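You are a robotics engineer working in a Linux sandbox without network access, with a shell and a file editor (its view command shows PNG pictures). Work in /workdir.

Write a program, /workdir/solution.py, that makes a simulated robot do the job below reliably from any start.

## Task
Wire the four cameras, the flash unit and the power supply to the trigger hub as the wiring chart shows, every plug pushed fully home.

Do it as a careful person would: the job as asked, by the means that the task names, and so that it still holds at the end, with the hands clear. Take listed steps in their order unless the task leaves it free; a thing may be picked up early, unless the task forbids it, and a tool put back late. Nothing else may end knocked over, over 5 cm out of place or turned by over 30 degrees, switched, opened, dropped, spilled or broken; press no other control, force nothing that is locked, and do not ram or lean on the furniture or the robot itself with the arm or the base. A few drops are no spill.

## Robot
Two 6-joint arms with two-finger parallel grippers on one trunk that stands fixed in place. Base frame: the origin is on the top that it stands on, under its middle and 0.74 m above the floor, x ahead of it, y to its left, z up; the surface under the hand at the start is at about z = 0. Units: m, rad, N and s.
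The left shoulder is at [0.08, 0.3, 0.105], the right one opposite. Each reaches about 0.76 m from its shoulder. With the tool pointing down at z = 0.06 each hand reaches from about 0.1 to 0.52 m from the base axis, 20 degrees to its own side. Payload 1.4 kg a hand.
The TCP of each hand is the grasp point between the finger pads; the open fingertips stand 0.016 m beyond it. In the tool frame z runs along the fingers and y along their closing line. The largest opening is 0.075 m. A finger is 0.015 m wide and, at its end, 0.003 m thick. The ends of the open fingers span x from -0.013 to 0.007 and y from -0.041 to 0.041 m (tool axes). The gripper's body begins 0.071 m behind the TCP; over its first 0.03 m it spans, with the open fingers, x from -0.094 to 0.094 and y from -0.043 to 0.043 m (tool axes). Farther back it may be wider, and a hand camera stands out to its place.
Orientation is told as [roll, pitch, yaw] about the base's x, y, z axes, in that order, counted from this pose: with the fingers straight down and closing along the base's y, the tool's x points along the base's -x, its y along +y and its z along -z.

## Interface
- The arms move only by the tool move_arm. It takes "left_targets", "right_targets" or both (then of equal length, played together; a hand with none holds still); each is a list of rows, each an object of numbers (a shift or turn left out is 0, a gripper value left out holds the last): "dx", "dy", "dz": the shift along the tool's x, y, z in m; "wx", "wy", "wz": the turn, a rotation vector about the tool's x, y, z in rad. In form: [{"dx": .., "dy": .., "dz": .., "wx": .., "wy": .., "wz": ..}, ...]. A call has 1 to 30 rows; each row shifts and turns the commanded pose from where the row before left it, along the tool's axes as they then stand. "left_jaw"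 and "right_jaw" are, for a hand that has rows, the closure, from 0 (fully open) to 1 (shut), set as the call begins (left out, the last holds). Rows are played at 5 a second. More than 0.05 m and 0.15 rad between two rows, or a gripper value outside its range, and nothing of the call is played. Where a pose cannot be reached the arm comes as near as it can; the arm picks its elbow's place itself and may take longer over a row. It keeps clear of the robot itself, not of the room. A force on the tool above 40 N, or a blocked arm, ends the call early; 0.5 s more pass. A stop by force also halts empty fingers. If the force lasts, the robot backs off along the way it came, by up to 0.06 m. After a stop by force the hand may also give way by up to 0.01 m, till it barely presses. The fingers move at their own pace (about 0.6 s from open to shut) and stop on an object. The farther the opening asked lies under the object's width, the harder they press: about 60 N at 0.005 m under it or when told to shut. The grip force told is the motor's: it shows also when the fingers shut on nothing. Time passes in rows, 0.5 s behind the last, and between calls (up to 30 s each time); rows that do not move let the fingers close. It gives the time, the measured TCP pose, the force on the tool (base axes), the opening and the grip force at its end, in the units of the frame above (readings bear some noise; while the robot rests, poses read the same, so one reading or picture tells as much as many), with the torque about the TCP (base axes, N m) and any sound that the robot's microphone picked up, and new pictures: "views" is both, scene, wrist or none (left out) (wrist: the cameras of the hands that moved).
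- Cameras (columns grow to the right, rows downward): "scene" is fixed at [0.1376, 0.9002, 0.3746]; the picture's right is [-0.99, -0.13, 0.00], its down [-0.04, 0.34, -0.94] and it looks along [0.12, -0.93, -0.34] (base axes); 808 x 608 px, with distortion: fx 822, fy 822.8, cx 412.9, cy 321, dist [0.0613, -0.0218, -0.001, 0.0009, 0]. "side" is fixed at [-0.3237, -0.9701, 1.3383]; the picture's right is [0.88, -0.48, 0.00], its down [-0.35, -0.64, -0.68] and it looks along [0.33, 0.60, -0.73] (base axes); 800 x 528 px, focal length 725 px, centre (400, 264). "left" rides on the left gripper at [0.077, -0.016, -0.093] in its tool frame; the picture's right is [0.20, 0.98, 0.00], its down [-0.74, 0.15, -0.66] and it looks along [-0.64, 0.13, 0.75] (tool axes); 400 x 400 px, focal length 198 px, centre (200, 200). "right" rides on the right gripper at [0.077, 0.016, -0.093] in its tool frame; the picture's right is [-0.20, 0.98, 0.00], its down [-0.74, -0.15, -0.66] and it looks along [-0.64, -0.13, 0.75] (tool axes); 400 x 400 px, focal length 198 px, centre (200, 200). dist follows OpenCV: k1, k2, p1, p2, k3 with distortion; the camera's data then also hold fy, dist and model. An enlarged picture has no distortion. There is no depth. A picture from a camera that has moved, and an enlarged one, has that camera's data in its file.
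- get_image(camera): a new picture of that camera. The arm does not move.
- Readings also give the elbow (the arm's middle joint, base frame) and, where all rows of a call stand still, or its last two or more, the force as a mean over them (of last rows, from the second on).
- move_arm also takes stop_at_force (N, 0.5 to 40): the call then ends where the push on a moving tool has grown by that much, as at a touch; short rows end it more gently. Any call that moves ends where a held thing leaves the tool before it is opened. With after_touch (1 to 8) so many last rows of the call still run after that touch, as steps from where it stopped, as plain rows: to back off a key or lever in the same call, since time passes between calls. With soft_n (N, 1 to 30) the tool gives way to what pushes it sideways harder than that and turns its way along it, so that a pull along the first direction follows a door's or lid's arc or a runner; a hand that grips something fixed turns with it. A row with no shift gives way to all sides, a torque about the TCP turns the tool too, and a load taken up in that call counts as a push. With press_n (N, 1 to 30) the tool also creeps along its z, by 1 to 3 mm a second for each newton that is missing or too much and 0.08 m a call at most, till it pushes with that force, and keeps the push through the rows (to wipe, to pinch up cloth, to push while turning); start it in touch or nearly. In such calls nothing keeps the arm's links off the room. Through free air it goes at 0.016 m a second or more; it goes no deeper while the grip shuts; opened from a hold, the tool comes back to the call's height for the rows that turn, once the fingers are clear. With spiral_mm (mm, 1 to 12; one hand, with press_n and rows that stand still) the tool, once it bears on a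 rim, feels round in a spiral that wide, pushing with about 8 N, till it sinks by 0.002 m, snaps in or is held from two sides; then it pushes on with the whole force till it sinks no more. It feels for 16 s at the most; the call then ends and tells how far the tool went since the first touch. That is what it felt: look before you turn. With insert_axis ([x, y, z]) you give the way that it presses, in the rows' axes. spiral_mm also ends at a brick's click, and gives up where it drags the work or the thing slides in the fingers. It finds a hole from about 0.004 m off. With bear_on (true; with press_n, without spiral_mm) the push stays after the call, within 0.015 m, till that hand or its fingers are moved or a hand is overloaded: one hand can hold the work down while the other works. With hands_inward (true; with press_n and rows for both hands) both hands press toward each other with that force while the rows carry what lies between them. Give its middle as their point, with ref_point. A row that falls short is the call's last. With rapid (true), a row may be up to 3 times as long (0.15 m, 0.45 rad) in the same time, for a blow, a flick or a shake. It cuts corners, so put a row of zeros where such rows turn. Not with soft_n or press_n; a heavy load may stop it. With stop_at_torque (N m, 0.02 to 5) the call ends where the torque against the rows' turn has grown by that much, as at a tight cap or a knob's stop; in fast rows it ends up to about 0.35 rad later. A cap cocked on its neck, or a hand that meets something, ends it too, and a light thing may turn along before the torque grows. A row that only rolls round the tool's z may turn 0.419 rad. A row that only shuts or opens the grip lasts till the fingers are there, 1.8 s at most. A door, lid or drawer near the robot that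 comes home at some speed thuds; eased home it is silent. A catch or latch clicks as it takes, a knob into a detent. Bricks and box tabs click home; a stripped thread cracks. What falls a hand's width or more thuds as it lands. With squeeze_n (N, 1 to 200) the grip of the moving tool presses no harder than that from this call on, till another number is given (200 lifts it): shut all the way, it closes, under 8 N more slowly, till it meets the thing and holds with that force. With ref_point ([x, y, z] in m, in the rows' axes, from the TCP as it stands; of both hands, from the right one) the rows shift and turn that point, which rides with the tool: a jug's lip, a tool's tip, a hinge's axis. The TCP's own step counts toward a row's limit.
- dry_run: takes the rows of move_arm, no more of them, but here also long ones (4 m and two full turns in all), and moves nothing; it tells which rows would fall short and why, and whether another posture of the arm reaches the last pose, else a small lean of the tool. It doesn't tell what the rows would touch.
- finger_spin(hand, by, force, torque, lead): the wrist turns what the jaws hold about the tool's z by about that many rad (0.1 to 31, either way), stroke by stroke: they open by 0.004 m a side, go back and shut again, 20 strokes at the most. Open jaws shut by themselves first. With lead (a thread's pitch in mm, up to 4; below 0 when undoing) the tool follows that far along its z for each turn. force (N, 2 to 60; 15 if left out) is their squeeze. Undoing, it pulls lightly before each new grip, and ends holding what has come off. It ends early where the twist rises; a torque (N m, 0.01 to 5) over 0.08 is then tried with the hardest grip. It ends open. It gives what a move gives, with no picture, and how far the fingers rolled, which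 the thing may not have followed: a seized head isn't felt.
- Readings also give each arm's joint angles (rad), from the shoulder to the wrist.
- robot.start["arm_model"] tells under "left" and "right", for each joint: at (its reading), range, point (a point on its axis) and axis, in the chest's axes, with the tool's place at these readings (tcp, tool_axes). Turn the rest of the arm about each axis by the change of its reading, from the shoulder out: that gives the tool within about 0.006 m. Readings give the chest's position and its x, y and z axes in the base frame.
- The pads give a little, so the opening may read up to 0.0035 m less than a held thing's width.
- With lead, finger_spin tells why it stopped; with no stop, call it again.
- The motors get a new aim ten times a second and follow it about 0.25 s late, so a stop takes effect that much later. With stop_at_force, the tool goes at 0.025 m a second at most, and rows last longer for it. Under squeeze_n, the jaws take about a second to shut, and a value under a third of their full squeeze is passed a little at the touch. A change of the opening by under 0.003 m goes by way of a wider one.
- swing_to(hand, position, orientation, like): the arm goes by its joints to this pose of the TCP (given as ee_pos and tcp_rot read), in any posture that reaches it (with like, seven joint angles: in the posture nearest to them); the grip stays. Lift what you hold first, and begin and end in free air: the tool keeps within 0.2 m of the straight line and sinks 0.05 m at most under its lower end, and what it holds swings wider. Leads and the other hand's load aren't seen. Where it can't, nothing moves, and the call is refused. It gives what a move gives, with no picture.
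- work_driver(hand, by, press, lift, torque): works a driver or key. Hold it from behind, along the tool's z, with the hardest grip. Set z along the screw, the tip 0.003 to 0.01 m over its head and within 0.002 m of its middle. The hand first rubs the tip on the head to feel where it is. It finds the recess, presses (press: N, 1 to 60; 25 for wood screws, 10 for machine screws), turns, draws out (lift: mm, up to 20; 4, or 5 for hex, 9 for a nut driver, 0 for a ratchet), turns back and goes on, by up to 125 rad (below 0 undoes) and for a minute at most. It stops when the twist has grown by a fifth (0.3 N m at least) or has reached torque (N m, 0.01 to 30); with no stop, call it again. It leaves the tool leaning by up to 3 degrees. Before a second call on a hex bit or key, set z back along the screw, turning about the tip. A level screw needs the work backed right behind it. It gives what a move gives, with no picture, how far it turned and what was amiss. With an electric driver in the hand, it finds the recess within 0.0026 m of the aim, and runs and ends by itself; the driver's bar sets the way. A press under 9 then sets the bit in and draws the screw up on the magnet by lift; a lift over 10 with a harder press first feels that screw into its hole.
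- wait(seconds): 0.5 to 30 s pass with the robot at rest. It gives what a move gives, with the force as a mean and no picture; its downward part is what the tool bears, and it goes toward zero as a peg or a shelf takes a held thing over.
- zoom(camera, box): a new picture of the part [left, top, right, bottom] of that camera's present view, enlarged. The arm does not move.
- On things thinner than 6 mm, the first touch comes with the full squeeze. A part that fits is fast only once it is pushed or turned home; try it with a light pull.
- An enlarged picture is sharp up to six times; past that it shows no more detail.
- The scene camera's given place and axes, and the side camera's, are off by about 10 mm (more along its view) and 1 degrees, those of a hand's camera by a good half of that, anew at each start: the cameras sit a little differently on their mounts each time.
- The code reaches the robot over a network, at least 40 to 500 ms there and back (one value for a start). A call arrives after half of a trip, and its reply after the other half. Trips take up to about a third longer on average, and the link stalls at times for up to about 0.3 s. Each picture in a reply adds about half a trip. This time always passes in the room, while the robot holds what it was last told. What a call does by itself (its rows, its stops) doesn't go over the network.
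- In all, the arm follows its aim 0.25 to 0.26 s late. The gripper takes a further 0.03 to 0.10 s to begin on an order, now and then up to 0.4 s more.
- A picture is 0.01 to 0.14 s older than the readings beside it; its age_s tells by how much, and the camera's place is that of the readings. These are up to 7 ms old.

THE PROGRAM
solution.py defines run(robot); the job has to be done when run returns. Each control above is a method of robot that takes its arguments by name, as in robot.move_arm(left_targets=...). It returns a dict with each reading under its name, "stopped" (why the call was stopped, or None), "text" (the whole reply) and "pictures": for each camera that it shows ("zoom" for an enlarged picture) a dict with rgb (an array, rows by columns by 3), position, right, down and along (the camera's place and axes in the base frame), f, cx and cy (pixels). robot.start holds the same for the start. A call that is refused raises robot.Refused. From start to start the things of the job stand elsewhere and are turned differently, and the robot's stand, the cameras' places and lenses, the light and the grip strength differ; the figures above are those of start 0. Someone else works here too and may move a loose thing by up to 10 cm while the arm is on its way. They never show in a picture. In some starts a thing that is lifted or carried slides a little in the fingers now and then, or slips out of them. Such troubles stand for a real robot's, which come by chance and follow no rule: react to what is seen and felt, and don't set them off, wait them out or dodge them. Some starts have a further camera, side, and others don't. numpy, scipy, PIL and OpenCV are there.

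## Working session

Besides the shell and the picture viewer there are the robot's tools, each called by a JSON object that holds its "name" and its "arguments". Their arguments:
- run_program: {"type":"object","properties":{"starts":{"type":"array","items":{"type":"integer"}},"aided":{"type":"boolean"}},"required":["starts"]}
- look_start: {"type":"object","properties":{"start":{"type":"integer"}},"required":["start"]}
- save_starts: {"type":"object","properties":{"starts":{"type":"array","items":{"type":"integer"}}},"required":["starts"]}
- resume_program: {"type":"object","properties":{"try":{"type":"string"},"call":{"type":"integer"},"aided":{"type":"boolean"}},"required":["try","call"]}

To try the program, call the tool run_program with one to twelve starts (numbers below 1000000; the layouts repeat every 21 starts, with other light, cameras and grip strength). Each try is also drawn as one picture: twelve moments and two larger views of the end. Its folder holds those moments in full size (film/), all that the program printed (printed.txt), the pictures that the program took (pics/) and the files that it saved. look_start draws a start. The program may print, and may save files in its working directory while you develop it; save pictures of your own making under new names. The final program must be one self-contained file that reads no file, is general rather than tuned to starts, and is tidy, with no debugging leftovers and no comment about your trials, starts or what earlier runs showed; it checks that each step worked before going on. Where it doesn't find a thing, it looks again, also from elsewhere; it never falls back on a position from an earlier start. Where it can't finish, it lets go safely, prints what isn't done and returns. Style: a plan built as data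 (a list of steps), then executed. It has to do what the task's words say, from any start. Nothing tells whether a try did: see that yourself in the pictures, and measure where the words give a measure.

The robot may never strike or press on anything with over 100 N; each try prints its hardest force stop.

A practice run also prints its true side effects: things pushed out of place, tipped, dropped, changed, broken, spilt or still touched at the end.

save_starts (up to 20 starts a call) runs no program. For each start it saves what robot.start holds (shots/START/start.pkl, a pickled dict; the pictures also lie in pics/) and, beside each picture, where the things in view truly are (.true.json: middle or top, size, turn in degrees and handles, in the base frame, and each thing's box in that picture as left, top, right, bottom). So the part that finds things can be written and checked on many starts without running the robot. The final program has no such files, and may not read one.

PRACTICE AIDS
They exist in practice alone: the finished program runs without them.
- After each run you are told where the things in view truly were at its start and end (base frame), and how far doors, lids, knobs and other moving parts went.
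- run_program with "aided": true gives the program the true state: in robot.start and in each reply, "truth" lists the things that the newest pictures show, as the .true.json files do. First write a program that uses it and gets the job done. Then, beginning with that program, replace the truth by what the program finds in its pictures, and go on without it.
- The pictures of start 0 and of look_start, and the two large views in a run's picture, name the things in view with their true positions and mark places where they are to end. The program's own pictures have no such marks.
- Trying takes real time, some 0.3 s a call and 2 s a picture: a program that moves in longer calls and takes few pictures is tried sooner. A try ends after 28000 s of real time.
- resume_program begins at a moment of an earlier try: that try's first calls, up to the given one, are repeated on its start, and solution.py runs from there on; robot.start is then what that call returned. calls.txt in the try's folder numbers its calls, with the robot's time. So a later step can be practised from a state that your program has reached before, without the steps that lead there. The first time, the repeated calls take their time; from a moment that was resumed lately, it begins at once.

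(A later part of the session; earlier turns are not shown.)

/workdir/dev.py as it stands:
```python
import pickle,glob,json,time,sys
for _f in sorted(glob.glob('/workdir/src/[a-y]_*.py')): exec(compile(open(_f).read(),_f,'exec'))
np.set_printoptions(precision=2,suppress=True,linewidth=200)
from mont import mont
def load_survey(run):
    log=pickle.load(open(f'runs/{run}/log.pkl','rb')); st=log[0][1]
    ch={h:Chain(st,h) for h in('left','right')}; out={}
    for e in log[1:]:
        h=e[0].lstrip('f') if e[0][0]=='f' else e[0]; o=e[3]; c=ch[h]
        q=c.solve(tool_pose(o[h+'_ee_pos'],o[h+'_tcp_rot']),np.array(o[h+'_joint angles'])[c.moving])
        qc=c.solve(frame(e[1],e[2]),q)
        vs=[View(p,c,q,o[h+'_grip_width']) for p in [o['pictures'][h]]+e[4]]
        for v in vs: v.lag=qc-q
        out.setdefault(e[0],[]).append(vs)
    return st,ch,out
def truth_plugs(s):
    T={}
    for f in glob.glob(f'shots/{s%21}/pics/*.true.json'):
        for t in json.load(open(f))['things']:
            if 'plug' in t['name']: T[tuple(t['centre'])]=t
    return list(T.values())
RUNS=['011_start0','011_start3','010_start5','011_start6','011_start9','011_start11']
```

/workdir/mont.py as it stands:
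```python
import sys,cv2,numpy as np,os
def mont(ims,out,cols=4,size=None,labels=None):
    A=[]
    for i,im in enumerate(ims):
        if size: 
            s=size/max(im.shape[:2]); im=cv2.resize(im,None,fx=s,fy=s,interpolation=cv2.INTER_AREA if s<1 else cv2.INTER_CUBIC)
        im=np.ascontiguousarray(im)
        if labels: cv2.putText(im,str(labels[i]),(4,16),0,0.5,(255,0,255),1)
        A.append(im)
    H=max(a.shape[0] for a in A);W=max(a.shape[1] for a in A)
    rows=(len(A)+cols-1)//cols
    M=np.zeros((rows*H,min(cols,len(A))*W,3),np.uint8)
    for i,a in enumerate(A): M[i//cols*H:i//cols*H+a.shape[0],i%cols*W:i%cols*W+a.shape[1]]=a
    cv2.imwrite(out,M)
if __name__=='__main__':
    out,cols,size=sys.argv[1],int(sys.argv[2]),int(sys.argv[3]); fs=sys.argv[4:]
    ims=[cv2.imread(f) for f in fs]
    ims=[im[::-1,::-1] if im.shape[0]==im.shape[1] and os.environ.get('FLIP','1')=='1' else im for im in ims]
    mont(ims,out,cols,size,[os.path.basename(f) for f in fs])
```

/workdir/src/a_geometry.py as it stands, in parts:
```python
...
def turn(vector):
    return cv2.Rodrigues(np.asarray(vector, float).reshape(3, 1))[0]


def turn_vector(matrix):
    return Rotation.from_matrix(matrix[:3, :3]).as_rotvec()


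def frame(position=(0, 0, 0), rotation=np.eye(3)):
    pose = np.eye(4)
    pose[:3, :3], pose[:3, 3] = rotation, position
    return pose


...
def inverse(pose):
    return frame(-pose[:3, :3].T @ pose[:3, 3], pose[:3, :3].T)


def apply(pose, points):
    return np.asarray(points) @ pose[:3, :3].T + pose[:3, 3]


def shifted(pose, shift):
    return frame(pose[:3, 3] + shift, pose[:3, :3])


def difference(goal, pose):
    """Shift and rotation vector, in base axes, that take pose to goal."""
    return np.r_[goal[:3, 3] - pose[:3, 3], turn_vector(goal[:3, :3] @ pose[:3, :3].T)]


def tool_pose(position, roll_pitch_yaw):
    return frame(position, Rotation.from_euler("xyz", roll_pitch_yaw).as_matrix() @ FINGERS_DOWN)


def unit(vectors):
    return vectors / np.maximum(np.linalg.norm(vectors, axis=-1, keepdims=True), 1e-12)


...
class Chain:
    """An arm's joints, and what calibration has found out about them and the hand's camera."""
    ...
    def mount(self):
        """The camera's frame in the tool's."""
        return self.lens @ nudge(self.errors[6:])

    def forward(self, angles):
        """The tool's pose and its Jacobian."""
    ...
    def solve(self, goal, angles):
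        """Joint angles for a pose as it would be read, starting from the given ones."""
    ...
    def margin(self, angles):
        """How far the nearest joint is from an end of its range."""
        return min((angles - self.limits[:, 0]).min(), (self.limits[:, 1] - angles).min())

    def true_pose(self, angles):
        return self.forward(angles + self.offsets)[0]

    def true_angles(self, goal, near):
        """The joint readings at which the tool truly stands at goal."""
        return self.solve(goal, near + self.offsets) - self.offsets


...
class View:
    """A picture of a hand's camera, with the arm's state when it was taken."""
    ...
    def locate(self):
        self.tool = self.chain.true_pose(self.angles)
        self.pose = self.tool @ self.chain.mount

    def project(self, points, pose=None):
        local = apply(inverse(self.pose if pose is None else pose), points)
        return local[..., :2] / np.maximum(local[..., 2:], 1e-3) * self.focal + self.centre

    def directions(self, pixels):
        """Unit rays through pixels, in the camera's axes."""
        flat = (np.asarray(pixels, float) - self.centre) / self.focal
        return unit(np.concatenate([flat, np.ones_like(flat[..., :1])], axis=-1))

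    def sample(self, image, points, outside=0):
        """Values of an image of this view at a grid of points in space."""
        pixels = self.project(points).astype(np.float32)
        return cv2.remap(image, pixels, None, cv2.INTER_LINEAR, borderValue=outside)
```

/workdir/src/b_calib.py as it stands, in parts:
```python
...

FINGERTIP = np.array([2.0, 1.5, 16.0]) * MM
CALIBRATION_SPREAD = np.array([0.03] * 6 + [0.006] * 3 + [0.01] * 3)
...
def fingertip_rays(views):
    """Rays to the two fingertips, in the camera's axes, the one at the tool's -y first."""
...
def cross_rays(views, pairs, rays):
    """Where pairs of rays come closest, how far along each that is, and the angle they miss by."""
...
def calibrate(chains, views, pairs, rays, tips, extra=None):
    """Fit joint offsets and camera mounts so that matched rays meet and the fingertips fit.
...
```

View /workdir/v/a.png

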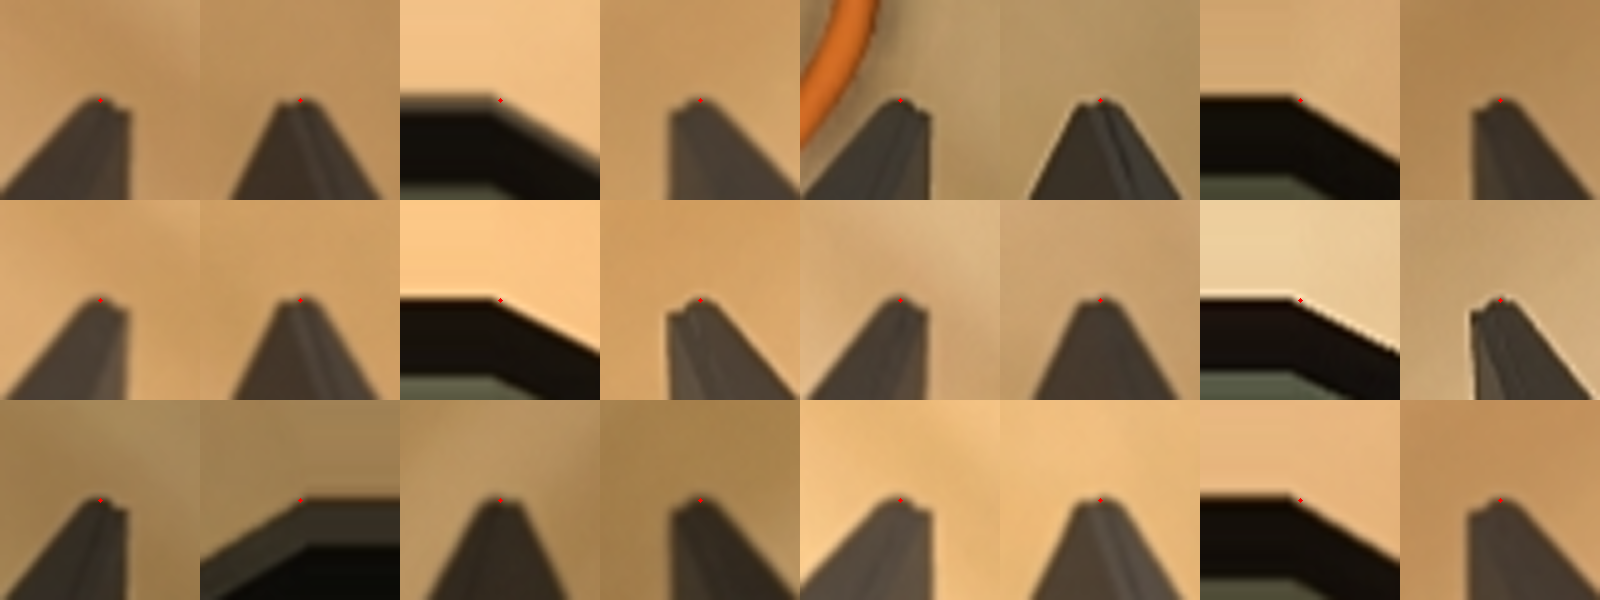

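```bash
cd /workdir && cat >> dev.py <<'E'
import copy
def old_views(run):
    st,ch,S=load_survey(run); views=[];tips=[]
    for h in ch:
        full=[v[0] for v in S[h]]; z=[v[1] for v in S[h][:6]]
        f=copy.copy(z[0]); f.rgb=np.zeros_like(f.rgb); f.rgb[40:]=S['f'+h][0][1].rgb[:-40]
        views+=full+z; tips.append(fingertip_rays(z+[f]))
    return st,ch,S,views,tips
E
cat > t3.py <<'E'
from dev import *
import dev
res=[]
for run in RUNS:
    t0=time.time()
    st,ch,S,views,tips=old_views(run); pairs,rays=pickle.load(open(f'v/{run}_m.pkl','rb'))
    _,r,miss=cross_rays(views,pairs,rays); keep=(abs(miss)<0.1)&(r.min(1)>0.03)
    pairs,rays=pairs[keep],rays[keep]
    F0=np.array([2,1.5,16.])*MM
    def ex(u): dev.FINGERTIP[:]=F0+u; return u/0.02
    dev.FINGERTIP[:]=F0
    calibrate(list(ch.values()),views,pairs,rays,tips)
    for k in range(2): u=calibrate(list(ch.values()),views,pairs,rays,tips,(np.zeros(3) if k==0 else u,ex))
    P,r,miss=cross_rays(views,pairs,rays)
    ok=(abs(miss)<0.002)&(abs(P[:,2])<0.02)&(r.max(1)<0.35)&(r.min(1)>0.05)
    print(run,len(pairs),'inl',(abs(miss)<0.004).mean().round(2),'med mrad',(np.median(abs(miss[abs(miss)<0.01]))*1000).round(2),round(time.time()-t0,1),'tip',dev.FINGERTIP*1000,'table',np.percentile(P[ok,2],[10,25,50,75])*1000,ok.sum())
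    for h,t in zip(ch,tips):
        c=ch[h]; ends=[FINGERTIP * (1, s, 1) + (0, s * 0.0375, 0) for s in (-1, 1)]
        print('  ',np.degrees(c.errors[:6]),c.errors[6:9]*1000,np.degrees(c.errors[9:]),(unit(apply(inverse(c.mount), ends))-t).ravel()*1000)
    pickle.dump({h:c.errors for h,c in ch.items()},open(f'v/{run}_cal.pkl','wb'))
E
time python t3.py
```

```text
011_start0 5888 inl 0.47 med mrad 1.86 9.8 tip [ 2.   1.5 16. ] table [-0.99  1.59  6.98 12.66] 40
   [ 1.57  0.51  0.24 -1.89 -1.13 -1.84] [-0.69  8.36  5.51] [0.67 0.19 0.07] [ 1.37  0.42  0.52 -2.34  0.04  0.69]
   [-1.12  0.72  0.61  2.62  0.23  0.43] [-3.05  8.51  0.24] [-0.17 -1.   -0.11] [ 1.35 -0.43  0.27 -1.56  1.2   0.81]
011_start3 6951 inl 0.52 med mrad 1.69 10.3 tip [ 2.   1.5 16. ] table [-0.93  4.21  7.05 13.17] 25
   [-0.57  0.32  0.6   1.8   0.39 -0.56] [-3.07  4.77  6.16] [-0.71  0.67 -0.25] [ 1.41  0.82  0.59 -1.85 -0.49  0.53]
   [ 2.22 -0.49  0.94 -2.25  1.27 -1.41] [-1.06 -1.39 -3.01] [ 0.44 -0.39 -0.16] [ 3.55 -0.44  0.88 -3.02  1.52  1.13]
010_start5 6266 inl 0.5 med mrad 2.2 10.4 tip [ 2.   1.5 16. ] table [-4.77 -1.1   5.66  8.22] 18
   [ 0.07  0.31  0.76 -4.96 -2.88 -1.32] [-1.32  5.81 -3.54] [ 0.07  0.02 -0.11] [ 2.34  1.2   0.88 -2.86 -0.32  0.78]
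   [-0.91  0.87 -0.58 -1.06  0.97  3.47] [1.45 2.75 6.47] [ 0.68 -0.43  0.15] [ 2.17 -0.21  0.64 -1.62  0.6   0.6 ]
011_start6 5787 inl 0.5 med mrad 2.16 10.4 tip [ 2.   1.5 16. ] table [ 4.95  7.94 10.58 13.82] 51
   [ 0.77 -0.47  0.64 -0.18  1.18  2.43] [-2.46  2.71 -3.89] [ 0.17  0.4  -0.03] [ 1.97  0.77  0.68 -2.92 -0.01  0.82]
   [-0.09  0.13  0.06  1.43  0.21  4.19] [ 3.97  1.26 -3.95] [ 0.24 -0.36  0.41] [ 2.78 -0.22  0.8  -1.99  0.86  0.67]
011_start9 5650 inl 0.43 med mrad 2.32 10.5 tip [ 2.   1.5 16. ] table [ 1.76  3.69  9.18 12.41] 61
   [-1.21 -0.79  2.24 -0.93  0.06  1.13] [-2.9   6.28 -2.25] [ 0.25 -0.1   0.37] [ 1.36  0.45  0.46 -1.79  0.11  0.54]
   [ 1.66  0.77 -0.56 -2.25 -0.57  0.37] [-2.34 -0.99  1.56] [ 0.01 -0.6   0.4 ] [ 2.04 -0.24  0.51 -1.5   0.9   0.64]
011_start11 6426 inl 0.44 med mrad 2.07 9.8 tip [ 2.   1.5 16. ] table [ 0.07  2.95  9.76 13.07] 47
   [ 0.83 -0.3   1.22  0.99 -0.56  0.9 ] [1.79 5.97 9.68] [-0.28  0.41  0.09] [ 1.31  0.67  0.6  -1.45 -0.17  0.39]
   [0.39 0.38 0.36 2.74 0.96 0.04] [-0.95  1.01  8.33] [ 0.08 -0.63 -0.27] [ 1.45 -0.26  0.37 -1.27  0.61  0.54]
real	1m1.946s
user	1m13.455s
sys	0m0.360s
```

```bash
cd /workdir && cat > t3.py <<'E'
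from dev import *
import dev
for s in range(20):
    T=truth_plugs(s); print(s,sorted(set(t['foot_top_z'][0] for t in T)),end='; ')
print()
for run in RUNS:
    st,ch,S,views,tips=old_views(run); pairs,rays=pickle.load(open(f'v/{run}_m.pkl','rb'))
    E=pickle.load(open(f'v/{run}_cal.pkl','rb'))
    for h in ch: ch[h].errors=E[h]
    for v in views: v.locate()
    _,r,miss=cross_rays(views,pairs,rays); keep=(abs(miss)<0.012)&(r.min(1)>0.05)&(r.max(1)<0.9)
    pairs,rays=pairs[keep],rays[keep]
    _,inv,cnt=np.unique(pairs,axis=0,return_inverse=True,return_counts=True); share=(1/np.sqrt(1+cnt/8))[inv.ravel()]
    def f(u):
        o=[]
        for c,e,t in zip(ch.values(),u[:24].reshape(2,12),tips):
            c.errors=e.copy(); F=u[24:27]*MM
            ends=[F*(1,s,1)+(0,s*0.0375,0) for s in(-1,1)]
            o+=[(unit(apply(inverse(c.mount),ends))-t).ravel()/0.001,e/CALIBRATION_SPREAD]
        for v in views: v.locate()
        return np.concatenate([cross_rays(views,pairs,rays)[2]*share/0.002]+o+[(u[24:]-[0,1.5,16])/[20,20,0.5]])
    r=least_squares(f,np.r_[E['left'],E['right'],2,1.5,16],loss='cauchy',f_scale=0.5,x_scale=np.r_[[0.01]*24,1,1,1],max_nfev=15); u=r.x; f(u)
    P,rr,miss=cross_rays(views,pairs,rays)
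    print(run,u[24:],np.median(abs(miss))*1000)
    for h,t in zip(ch,tips):
        c=ch[h]; ends=[u[24:]*MM * (1, s, 1) + (0, s * 0.0375, 0) for s in (-1, 1)]
        print('  ',np.degrees(c.errors[:6]),c.errors[6:9]*1000,np.degrees(c.errors[9:]),(unit(apply(inverse(c.mount), ends))-t).ravel()*1000, c.mount[:3,3]*1000)
E
time python t3.py
```

```text
0 [0.0]; 1 [0.0]; 2 [0.0]; 3 [0.0]; 4 [0.0]; 5 [-0.003, 0.0]; 6 [0.0]; 7 [0.0]; 8 [0.0]; 9 [0.0]; 10 [0.0]; 11 [-0.003, 0.0]; 12 [0.0]; 13 [0.0]; 14 [0.0]; 15 [0.0]; 16 [0.0]; 17 [0.0]; 18 [0.0]; 19 [0.0]; 
011_start0 [ 5.26  2.84 15.91] 1.1163724123388927
   [ 1.09  1.24  0.64 -2.87 -1.1  -1.91] [-0.3   9.41 -2.25] [ 0.03 -0.02  0.01] [ 10.22 -27.21  -3.17  -0.13 -27.46  -3.31] [  71.74  -14.86 -100.5 ]
   [-1.58  1.39  0.11  2.32  0.22  0.17] [-6.3   6.39 -5.29] [-0.53 -0.47 -0.29] [ 6.84 -4.65  1.03  9.18 -0.13 -3.22] [  76.4     9.54 -101.92]
011_start3 [ 2.81  3.1  15.93] 0.8556733572856443
   [-1.35  0.8   1.    0.97  0.31 -1.17] [-2.1   4.83 -0.36] [-0.83  0.47 -0.47] [-0.05  0.08  0.   -5.89 -0.27  1.79] [ 73.65 -18.27 -96.07]
   [ 1.91  0.55  0.72 -3.06  1.43 -1.97] [-1.52 -2.23 -8.05] [ 0.14 -0.38  0.  ] [ 2.81 -0.08  0.71  0.3   0.1  -0.08] [ 85.64  15.43 -97.98]
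010_start5 [ 1.44  3.32 15.94] 1.0379823460132813
   [-0.52  1.39  0.43 -5.56 -3.01 -1.72] [ -0.43   7.51 -10.82] [-0.24 -0.32 -0.07] [ 3.16 -4.38  0.05 -5.81 -7.57  0.94] [  79.06  -16.7  -105.73]
   [-1.51  1.64 -0.68 -1.86  1.    3.2 ] [ 0.71  3.94 -0.02] [ 0.62 -0.28  0.21] [ 7.41 -0.29  2.19  0.64  1.07 -0.01] [ 74.06  16.82 -96.26]
011_start6 [ 1.07  3.41 15.72] 1.004880389138379
   [ 0.23  0.36  0.6  -0.88  1.25  2.24] [ -1.46   5.12 -10.7 ] [-0.1   0.09 -0.12] [ 0.07 -8.19 -1.4  -6.35 -8.85  1.12] [  80.07  -17.73 -104.43]
   [-0.56  0.77 -0.03  0.79  0.21  3.83] [  2.42   2.75 -10.74] [ 0.13 -0.08  0.54] [10.19 -0.49  2.91  4.7   0.54 -1.18] [  80.99   18.85 -103.49]
011_start9 [ 1.93 13.46 16.51] 1.3335386049902078
   [-1.04  0.94  0.51 -0.67  0.44  1.44] [ 1.28  6.64 -8.65] [-0.21 -0.91  0.75] [-77.37  -7.89 -26.1   40.86   3.8  -12.74] [  78.32  -14.68 -103.82]
   [ 0.82  1.03  0.15 -3.33 -0.4   1.03] [-3.72 -0.7  -5.92] [-0.65 -0.16  0.1 ] [-52.52  -0.   -15.09  60.68 -14.02 -24.67] [ 81.35  13.15 -97.8 ]
011_start11 [ 2.79  4.29 16.11] 1.0805523509009278
   [ 0.01  0.53  0.89  0.61 -0.67  0.48] [3.38 5.69 4.09] [-0.54  0.08  0.16] [-11.18   0.09  -3.89   1.98  -0.24  -0.59] [ 70.92 -11.35 -93.89]
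   [-0.2   1.19 -0.03  2.36  0.85 -0.54] [-2.5   0.67  2.3 ] [-0.08 -0.41 -0.22] [-0.18  0.76  0.   11.01 -0.15 -3.91] [ 76.29  12.1  -92.1 ]
real	0m27.262s
user	0m33.522s
sys	0m0.304s
```

```bash
cd /workdir && sed -i 's/FINGERTIP = np.array(\[2.0, 1.5, 16.0\])/FINGERTIP = np.array([2.0, 2.5, 16.0])/' src/b_calib.py && cat > t3.py <<'E'
from dev import *
ims=[]
for run in RUNS:
    st,ch,S,views,tips=old_views(run); pairs,rays=pickle.load(open(f'v/{run}_m.pkl','rb'))
    _,r,miss=cross_rays(views,pairs,rays); keep=(abs(miss)<0.1)&(r.min(1)>0.03)
    calibrate(list(ch.values()),views,pairs[keep],rays[keep],tips)
    pickle.dump({h:c.errors for h,c in ch.items()},open(f'v/{run}_cal.pkl','wb'))
    for h,t in zip(ch,tips):
        c=ch[h]; ends=[FINGERTIP * (1, s, 1) + (0, s * 0.0375, 0) for s in (-1, 1)]
        print('  ',np.degrees(c.errors[:6]),c.errors[6:9]*1000,np.degrees(c.errors[9:]),(unit(apply(inverse(c.mount), ends))-t).ravel()*1000)
E
time python t3.py
cat > t4.py <<'E'
from dev import *
run=sys.argv[1]; s=int(run.split('start')[1])
st,ch,S=load_survey(run); E=pickle.load(open(f'v/{run}_cal.pkl','rb')); ims=[]
for h in ch:
    ch[h].errors=E[h]
    for vs in S[h]:
        for v in vs: v.locate()
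for t in truth_plugs(s):
    c=np.array(t['centre']); a=np.radians(t['yaw']+90); d=np.array([np.cos(a),np.sin(a),0]); n=np.cross(UP,d)
    C=[]
    for h in ch:
        for vs in S[h]:
            for v in vs:
                p=v.project(c)
                if p.min()>25 and p.max()<375 and v.rgb[int(p[1]),int(p[0])].max()>0 and apply(inverse(v.tool),c)[0]>-0.2:
                    l=apply(inverse(v.pose),c)
                    if l[1]/l[2]<-0.22: C.append((l[2]/v.focal,v,h))
    C.sort(key=lambda x:x[0])
    for _,v,h in C[:2]:
        U,V=np.meshgrid(np.arange(-35,35,.2),np.arange(-20,20,.2)); P=c+U[...,None]*MM*d-V[...,None]*MM*n
        im=v.sample(v.rgb,P)[...,::-1].copy(); L,W=t['size'][2]*2500,t['size'][0]*2500
        cv2.rectangle(im,(int(175-L),int(100-W)),(int(175+L),int(100+W)),(0,255,0),1); cv2.putText(im,f'{h} {c}',(2,12),0,.4,(255,0,255)); ims.append(im)
mont(ims,'v/a.png',4)
E
rm v/a.png; python t4.py 011_start0
```

```text
   [ 1.29  0.89  0.48 -2.34 -1.15 -1.86] [-0.53  8.31  2.11] [0.41 0.09 0.08] [ 1.62  0.76  0.67 -2.12 -0.16  0.6 ]
   [-1.32  0.92  1.07  1.86  0.21  0.17] [-3.44  9.22 -3.21] [-0.13 -0.91 -0.04] [ 1.79 -0.14  0.41 -1.45  0.94  0.71]
   [-0.96  0.44  1.29  0.96  0.36 -0.68] [-2.72  5.46  2.39] [-0.63  0.49 -0.27] [ 2.24  1.28  0.92 -2.9  -0.46  0.86]
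   [ 2.06  0.06  1.12 -2.92  1.32 -1.67] [-1.16 -1.4  -6.12] [ 0.33 -0.37 -0.1 ] [ 2.94 -0.17  0.74 -2.22  1.11  0.83]
   [-0.28  0.74  0.83 -5.34 -2.97 -1.57] [-1.11  5.85 -6.88] [-0.11 -0.08 -0.16] [ 1.96  0.97  0.73 -2.44 -0.29  0.66]
   [-1.18  1.27 -0.41 -1.7   0.94  3.33] [1.37 3.29 2.79] [ 0.72 -0.37  0.12] [ 2.98 -0.25  0.88 -2.43  1.2   0.94]
   [ 0.46 -0.02  0.64 -0.55  1.2   2.34] [-2.33  2.55 -7.07] [-0.07  0.33 -0.12] [ 1.24  0.13  0.37 -2.34  0.06  0.66]
   [-0.3   0.33  0.36  0.8   0.17  4.02] [ 3.93  1.69 -7.77] [ 0.24 -0.32  0.43] [ 3.46 -0.12  1.   -2.35  1.03  0.8 ]
   [-1.16  0.07  1.6  -1.12  0.18  0.77] [-3.02  6.46 -5.61] [ 0.12 -0.07  0.32] [ 0.99  0.15  0.3  -1.73  0.25  0.54]
   [ 1.12  0.83 -0.1  -2.8  -0.52  0.42] [-2.58 -1.2  -2.1 ] [-0.23 -0.53  0.43] [ 2.51 -0.28  0.63 -1.91  1.08  0.8 ]
   [ 0.56  0.15  1.3   0.49 -0.61  0.57] [2.04 6.5  6.32] [-0.28  0.33  0.05] [ 1.57  0.7   0.69 -2.03 -0.06  0.57]
   [-0.02  0.61  0.69  2.14  0.91 -0.19] [-1.27  1.53  4.99] [ 0.14 -0.53 -0.24] [ 1.85 -0.11  0.49 -1.43  0.67  0.61]
real	0m59.329s
user	1m8.101s
sys	0m0.427s
```

View /workdir/v/a.png

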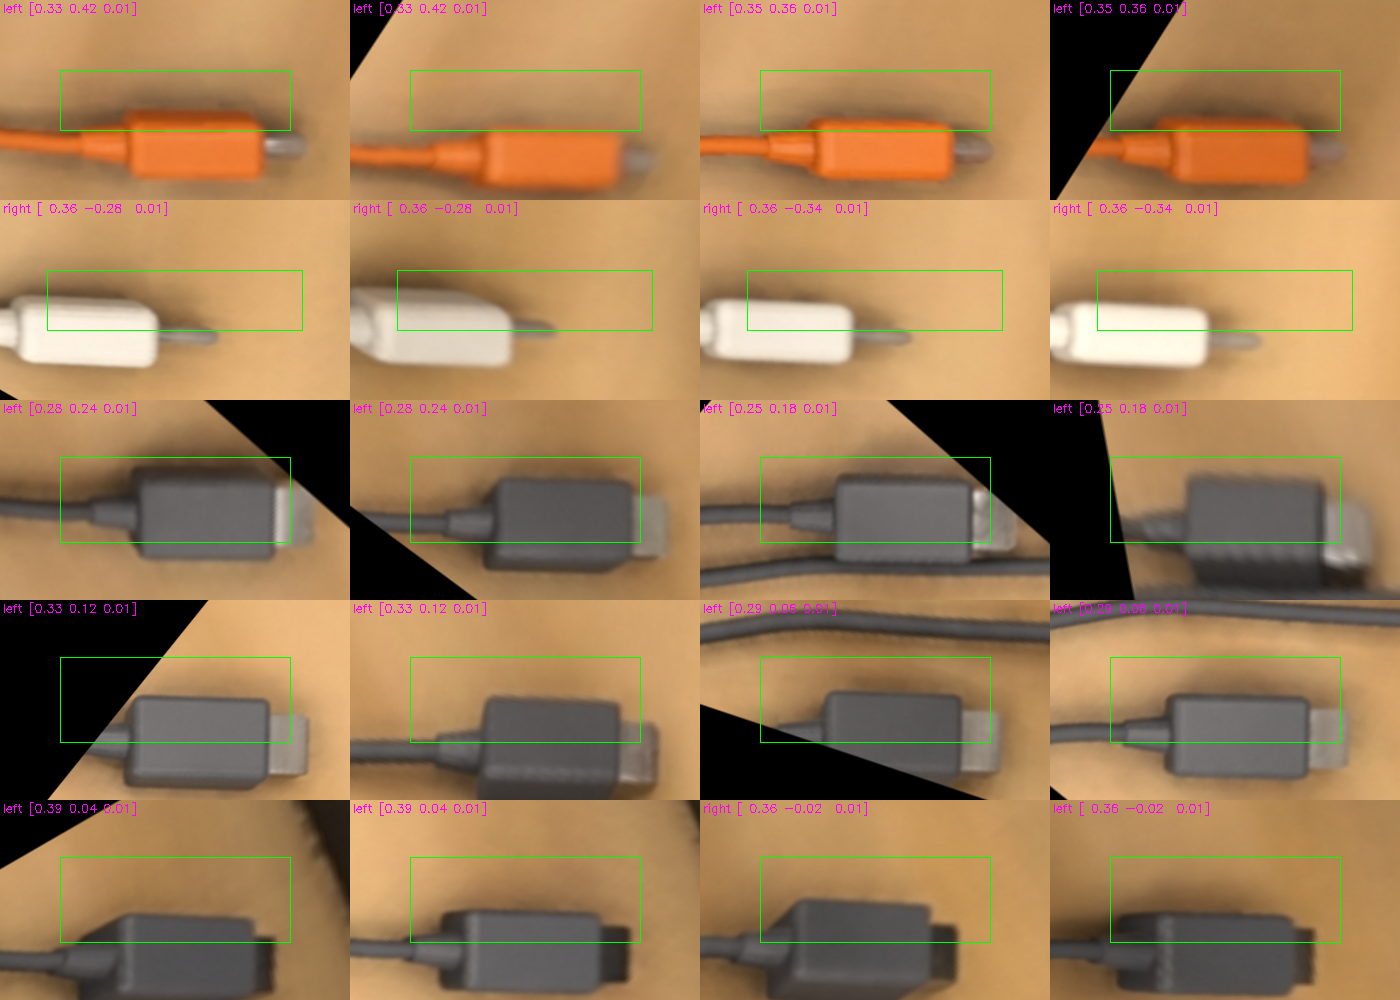

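```bash
cd /workdir && cat ba2.py | head -80; cat start0/pics/000_left.json
```

```text
import pickle,sys,numpy as np
from kin import *
from scipy.optimize import least_squares
np.set_printoptions(precision=2,suppress=True,linewidth=200)
for run in sys.argv[1:]:
  V,st,C,CR,cnt,X=pickle.load(open(f'v/{run}_ba.pkl','rb'))
  K={h:Kin(st,h) for h in('left','right')}
  for v in V:
    k=K[v['h']]; v['J']=k.fk(v['q'][k.k])[2]; P=k.fk(v['q'][k.k])[3]
    # gravity torque proxy: masses at elbow, wrist, tool
    g=np.zeros(6); A=v['J'][3:].T
    for m,pt,upto in((1.0,P[2],2),(1.0,P[3],3),(1.0,(P[5]+v['p'])/2,6)):
        for j in range(upto): g[j]+=A[j]@np.cross(pt-P[j],[0,0,-9.8*m])
    v['g']=g; v['dq']=np.linalg.solve(v['J'],np.r_[v['cp']-v['p'],logR(v['cR']@v['R'].T)])
  for mode in (0,1,2):
    def res(x,show=False):
        G=rod(x[0:3]); out=[]
        for i,v in enumerate(V):
            if cnt[i]<40: continue
            y=x[7:31] if v['h']=='left' else x[31:55]
            dq=y[:6]+(mode>=1)*y[12:18]*v['g']/5+(mode>=2)*y[18:24]*np.sign(v['dq'])
            e=v['J']@dq; E=rod(e[3:]); 
            c=v['p']+e[:3]+E@(v['C']-v['p']+v['R']@y[6:9]); R=E@v['R']@rod(y[9:12])@v['R'].T@v['CR']
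            out.append(np.r_[((1+x[6])*G@C[i]+x[3:6]-c)*1000,logR(G@CR[i]@R.T)*200])
        out=np.array(out)
        if show: print(' rms mm',out[:,:3].std(0),'deg',np.degrees(out[:,3:].std(0)/200)); return
        pr=np.r_[[1,1,1,1,1,1,1],np.tile([1/0.03]*6+[1/0.005]*3+[1/0.01]*3+[1/0.02]*6+[1/0.01]*6,2)]*0.5
        return np.r_[out.ravel(),x*pr]
    x=least_squares(res,np.zeros(55),loss='soft_l1').x
    print(run,'mode',mode,'G',np.degrees(x[:3]),x[3:6]*1000,x[6]); res(x,True)
    for y in(x[7:31],x[31:55]): print('  off',np.degrees(y[:6]),'cam',y[6:9]*1000,np.degrees(y[9:12]),'sag',np.degrees(y[12:18]),'bl',np.degrees(y[18:]))
    if mode==1: pickle.dump(((1+x[6])*X@rod(x[:3]).T+x[3:6],(1+x[6])*C@rod(x[:3]).T+x[3:6],rod(x[:3])@CR),open(f'v/{run}_w.pkl','wb'))
{"position": [0.3205, 0.2797, 0.2095], "right": [-0.204, 0.9789, -0.0081], "down": [0.7481, 0.1612, 0.6437], "along": [0.6314, 0.1252, -0.7653], "f": 197.9, "cx": 200.0, "cy": 200.0, "age_s": 0.102}
```

```bash
cd /workdir && cat > t5.py <<'E'
from dev import *
for run in RUNS:
    s=int(run.split('start')[1]); st,ch,S=load_survey(run); E=pickle.load(open(f'v/{run}_cal.pkl','rb'))
    for h in ch:
        c=ch[h]; q=c.solve(tool_pose(st[h+'_ee_pos'],st[h+'_tcp_rot']),np.array(st[h+'_joint angles'])[c.moving])
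        v0=View(st['pictures'][h],c,q,0); c.errors=E[h]; v1=View(st['pictures'][h],c,q,0)
        print(run,h,'tcp shift',(v1.tool[:3,3]-v0.tool[:3,3])*1000, np.degrees(turn_vector(v1.tool@inverse(v0.tool))))
        for t in json.load(open(f'shots/{s}/pics/000_{h}.true.json'))['things']:
            if 'plug' in t['name'] and 'box' in t:
                b=np.array(t['box']); 
                if b.min()<2 or b.max()>398: continue
                px=(b[:2]+b[2:])/2-0.5; o=[]
                for v in(v0,v1):
                    r=v.pose[:3,:3]@v.directions(px); p=v.pose[:3,3]+r*(0.006-v.pose[2,3])/r[2]; o.append((p-t['centre'])[:2]*1000)
                print('    ',t['centre'],'raw',o[0],'cal',o[1])
E
python t5.py
```

```text
011_start0 left tcp shift [ 7.69 -9.77 -8.55] [-1.19 -0.98 -3.14]
     [0.329, 0.421, 0.006] raw [-15.62   1.77] cal [  7.12 -10.84]
     [0.355, 0.358, 0.006] raw [-13.89   0.37] cal [  4.45 -10.39]
011_start0 right tcp shift [-11.74  -8.1   -6.88] [-0.21  3.86 -1.47]
     [0.356, -0.275, 0.006] raw [-2.36  5.75] cal [-16.16  -8.87]
     [0.362, -0.343, 0.006] raw [-2.13  8.36] cal [-18.04  -7.97]
011_start3 left tcp shift [-9.12  7.15 -6.14] [0.34 2.69 0.26]
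     [0.446, 0.455, 0.006] raw [-8.22  1.6 ] cal [-18.29   7.44]
     [0.447, 0.387, 0.006] raw [-11.77   2.39] cal [-21.27   8.88]
     [0.34, 0.241, 0.006] raw [-4.31  0.15] cal [-9.81  7.85]
     [0.38, 0.186, 0.006] raw [-3.11  0.51] cal [-8.85 10.27]
011_start3 right tcp shift [ 7.68  7.41 -6.66] [-1.26 -1.77  3.74]
     [0.329, -0.263, 0.006] raw [0.52 5.6 ] cal [2.76 4.  ]
     [0.345, -0.329, 0.006] raw [-1.92  4.52] cal [4.24 5.3 ]
010_start5 left tcp shift [ 19.4   -5.81 -10.66] [-2.96 -3.82 -1.34]
     [0.403, 0.24, 0.006] raw [-12.86   9.47] cal [13.78 -3.46]
     [0.389, 0.174, 0.006] raw [-12.91  12.37] cal [12.98 -1.75]
010_start5 right tcp shift [ 9.12 -7.22 -7.11] [-0.99 -0.83 -4.5 ]
     [0.361, -0.246, 0.006] raw [-10.1    1.09] cal [ 5.31 -6.04]
     [0.338, -0.31, 0.006] raw [-6.08 -3.01] cal [ 4.76 -5.67]
011_start6 left tcp shift [-0.24 -1.02 -2.66] [1.23 0.06 1.86]
     [0.328, 0.394, 0.006] raw [ 2.92 -0.79] cal [-2.98  0.14]
     [0.344, 0.33, 0.006] raw [0.99 0.2 ] cal [-2.15 -0.88]
011_start6 right tcp shift [-4.55  0.79 -2.32] [-0.31  1.53 -4.32]
     [0.364, -0.27, 0.006] raw [ 1.05 -8.91] cal [-7.59 -1.46]
     [0.385, -0.335, 0.006] raw [ 5.02 -5.53] cal [-8.54 -1.49]
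011_start9 left tcp shift [-1.41  6.78 -7.01] [0.19 0.56 1.94]
     [0.418, 0.198, 0.006] raw [-6.08  5.28] cal [-4.24 10.2 ]
     [0.408, 0.131, 0.006] raw [-5.01  6.54] cal [-1.41 11.22]
011_start9 right tcp shift [12.15  8.71 -6.6 ] [ 0.56 -2.05  0.69]
     [0.418, -0.406, 0.006] raw [-3.56  1.05] cal [ 8.22 10.41]
     [0.437, -0.471, 0.006] raw [-1.82  2.24] cal [ 9.67 12.88]
011_start11 left tcp shift [-7.38 -5.36 -4.91] [-0.57  1.95  0.03]
     [0.355, 0.27, 0.006] raw [-7.49 -2.28] cal [-9.7  -3.41]
011_start11 right tcp shift [-11.41  -2.98  -3.6 ] [-0.93  3.43  0.22]
     [0.357, -0.256, 0.006] raw [1.4  4.61] cal [-14.5  -5.1]
     [0.367, -0.324, 0.006] raw [0.58 4.01] cal [-15.24  -4.29]
```

```bash
cd /workdir && cat > src/c_hand.py <<'E'


# ---------------------------------------------------------------- moving a hand

ROW_KEYS = ("dx", "dy", "dz", "wx", "wy", "wz")


class Trouble(Exception):
    """A step did not go as planned."""


class Hand:
    """One arm, commanded in true poses."""

    def __init__(self, robot, name):
        self.robot, self.name = robot, name
        self.chain = Chain(robot.start, name)
        self.read(robot.start)
        self.aim = self.angles

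    def read(self, reply):
        reading = tool_pose(reply[self.name + "_ee_pos"], reply[self.name + "_tcp_rot"])
        rough = np.array(reply[self.name + "_joint angles"])[self.chain.moving]
        self.angles = self.chain.solve(reading, rough)
        self.force = np.array(reply[self.name + "_wrist_force"])
        self.opening = reply[self.name + "_grip_width"]

    @property
    def pose(self):
        return self.chain.true_pose(self.angles)

    def route(self, goals, step=0.03, angles=None):
        """Joint angles along straight lines through the goals, or None if they are out of reach."""
        angles = self.aim if angles is None else angles
        here, way = self.chain.true_pose(angles), []
        for goal in goals:
            change = difference(goal, here)
            count = int(max(np.linalg.norm(change[:3]) / step, np.linalg.norm(change[3:]) / 0.12)) + 1
            for part in np.arange(1, count + 1) / count:
                pose = frame(here[:3, 3] + part * change[:3], turn(part * change[3:]) @ here[:3, :3])
                angles = self.chain.true_angles(pose, angles)
                missed = np.abs(difference(pose, self.chain.true_pose(angles))).max() > 1e-4
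                if missed or self.chain.margin(angles) < 0.02:
                    return None
                way.append(angles)
            here = goal
        return way

    def rows(self, way):
        poses = [self.chain.forward(angles)[0] for angles in [self.aim, *way]]
        steps = [inverse(a) @ b for a, b in zip(poses, poses[1:])]
        return [dict(zip(ROW_KEYS, map(float, [*step[:3, 3], *turn_vector(step)]))) for step in steps]

    def play(self, way, opening=None, **options):
        """Send joint angles as rows; tells why the robot stopped early, if it did."""
        if opening is not None:
            options[self.name + "_jaw"] = float(np.clip(1 - opening / 0.075, 0, 1))
        for first in range(0, len(way), 30):
            part = way[first:first + 30]
            reply = self.robot.move_arm(**{self.name + "_targets": self.rows(part)}, **options)
            self.read(reply)
            self.reply = reply
            self.aim = self.angles if reply["stopped"] else part[-1]
            if "out of reach" in reply["text"]:
                raise Trouble("the arm fell short")
            if reply["stopped"]:
                return reply["stopped"]
        return None

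    def move(self, *goals, step=0.03, **options):
        way = self.route(goals, step)
        if way is None:
            raise Trouble("the pose is out of reach")
        return self.play(way, **options)

    def view(self, box=None):
        """A picture of the hand's camera, or an enlarged part of it."""
        if box is None:
            picture = self.robot.get_image(camera=self.name)["pictures"][self.name]
        else:
            picture = self.robot.zoom(camera=self.name, box=[int(v) for v in box])["pictures"]["zoom"]
        return View(picture, self.chain, self.angles, self.opening)
E
cat > xlib.py <<'E'
import pickle
_f=open('dbg.txt','w')
np.set_printoptions(precision=2,suppress=True,linewidth=200)
def say(*a): print(*a,file=_f,flush=True)
CAL0=__CAL__
def hands0(robot):
    H={}
    for h in('left','right'):
        H[h]=Hand(robot,h); H[h].chain.errors=np.array(CAL0[h])
    return H
def mine(p):
    return turn([0,0,-0.029])@np.array(p)+[-0.0065,0.0015,0]
def st(H,tag,goal=None):
    r=H.reply; d=difference(H.pose,goal) if goal is not None else np.zeros(6)
    say(tag,'pos',H.pose[:3,3]*1000,'err',d[:3]*1000,np.degrees(d[3:]),'lag',(H.aim-H.angles)*1000,'F',H.force,'w',round(H.opening*1000,1),r['stopped'],r['clock'])
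def settle(H,goal,n=6):
    q=H.chain.true_angles(goal,H.angles)
    for i in range(n):
        e=q-H.angles; J=H.chain.forward(H.angles)[1]
        if np.linalg.norm(difference(goal,H.pose)[:3])<0.0003: break
        lag=H.aim-H.angles
        need=np.abs(e)*np.maximum(np.linalg.norm(J[:3],axis=0),0.05)>0.00015
        aim=np.where(e*lag>=0,H.aim+e,q-0.7*lag)
        H.play([np.where(need,aim,H.aim)]); say('   dq',(q-H.angles)*1000); st(H,'settle',goal)
E
cat > mk.sh <<'E'
#!/bin/bash
python - "$1" <<'P'
import glob,pickle,sys
src=''.join(open(f).read() for f in sorted(glob.glob('src/[a-y]_*.py')))
E=pickle.load(open('v/011_start0_cal.pkl','rb'))
x=open('xlib.py').read().replace('__CAL__',repr({h:[float(v) for v in e] for h,e in E.items()}))
open('solution.py','w').write(src+'\n'+x+'\n'+open(sys.argv[1]).read())
P
python -m py_compile solution.py
E
chmod +x mk.sh
cat > x1.py <<'E'
def run(robot):
    H=hands0(robot); log=[]
    for h,s in(('left',1),('right',-1)):
        A=H[h]; A.move(tool_pose([0.33,0.3*s,0.11],[0,-0.2,0]))
        for p,yaw in([((0.39,0.30),0),((0.27,0.47),0.5),((0.385,0.16),0),((0.36,0.47),0)] if s>0 else [((0.37,-0.06),0),((0.25,-0.06),0.6),((0.27,-0.44),-0.5),((0.37,-0.44),0)]):
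            g=tool_pose([*p,0.03],[0,-0.3,yaw])
            A.move(shifted(g,[0,0,0.05]),g,opening=0.02); st(A,'above',g); settle(A,g)
            A.move(shifted(g,[0,0,-0.035]),step=0.003,stop_at_force=6); st(A,'touch',g)
            say('TIP',h,apply(A.pose,[0,0,0.016])*1000)
            A.play([A.aim]*3); st(A,'rest',g)
            A.move(shifted(g,[0,0,0.05]))
        A.move(tool_pose([0.33,0.34*s,0.12],[0,-0.2,0]))
E
./mk.sh x1.py
```

```text
(no output)
```

{"name": "run_program", "arguments": {"starts": [0]}}

```text
start 0: the program ran to its end; ended at 99 s after 79 calls; force stops 0; side effects: none; picture: runs/012_start0/film.png
truly, at the start (base frame, m): power lead middle [0.245, 0.35, 0.003]; power plug middle [0.329, 0.421, 0.006], turned -68.0 degrees; power plug middle [0.355, 0.358, 0.006], turned -68.0 degrees; sync lead middle [0.253, -0.32, 0.003]; sync plug middle [0.356, -0.275, 0.006], turned -84.0 degrees; sync plug middle [0.362, -0.343, 0.006], turned -84.0 degrees; data lead middle [0.176, 0.259, 0.003]; data plug middle [0.284, 0.237, 0.006], turned -120.0 degrees; data plug middle [0.25, 0.178, 0.006], turned -120.0 degrees; data lead middle [0.216, 0.138, 0.003]; data plug middle [0.327, 0.121, 0.006], turned -122.0 degrees; data plug middle [0.291, 0.063, 0.006], turned -122.0 degrees; data lead middle [0.279, 0.052, 0.003]; data plug middle [0.387, 0.037, 0.006], turned -116.0 degrees; data plug middle [0.358, -0.024, 0.006], turned -116.0 degrees; data lead middle [0.256, -0.184, 0.003]
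truly, at the end (base frame, m): power lead middle [0.245, 0.35, 0.003]; power plug middle [0.329, 0.421, 0.006], turned -68.0 degrees; power plug middle [0.355, 0.358, 0.006], turned -68.0 degrees; sync lead middle [0.253, -0.32, 0.003]; sync plug middle [0.356, -0.275, 0.006], turned -84.0 degrees; sync plug middle [0.362, -0.343, 0.006], turned -84.0 degrees; data lead middle [0.176, 0.259, 0.003]; data plug middle [0.284, 0.237, 0.006], turned -120.0 degrees; data plug middle [0.25, 0.178, 0.006], turned -120.0 degrees; data lead middle [0.216, 0.138, 0.003]; data plug middle [0.327, 0.121, 0.006], turned -122.0 degrees; data plug middle [0.291, 0.063, 0.006], turned -122.0 degrees; data lead middle [0.279, 0.052, 0.003]; data plug middle [0.387, 0.037, 0.006], turned -116.0 degrees; data plug middle [0.358, -0.024, 0.006], turned -116.0 degrees; data lead middle [0.256, -0.184, 0.003]
```

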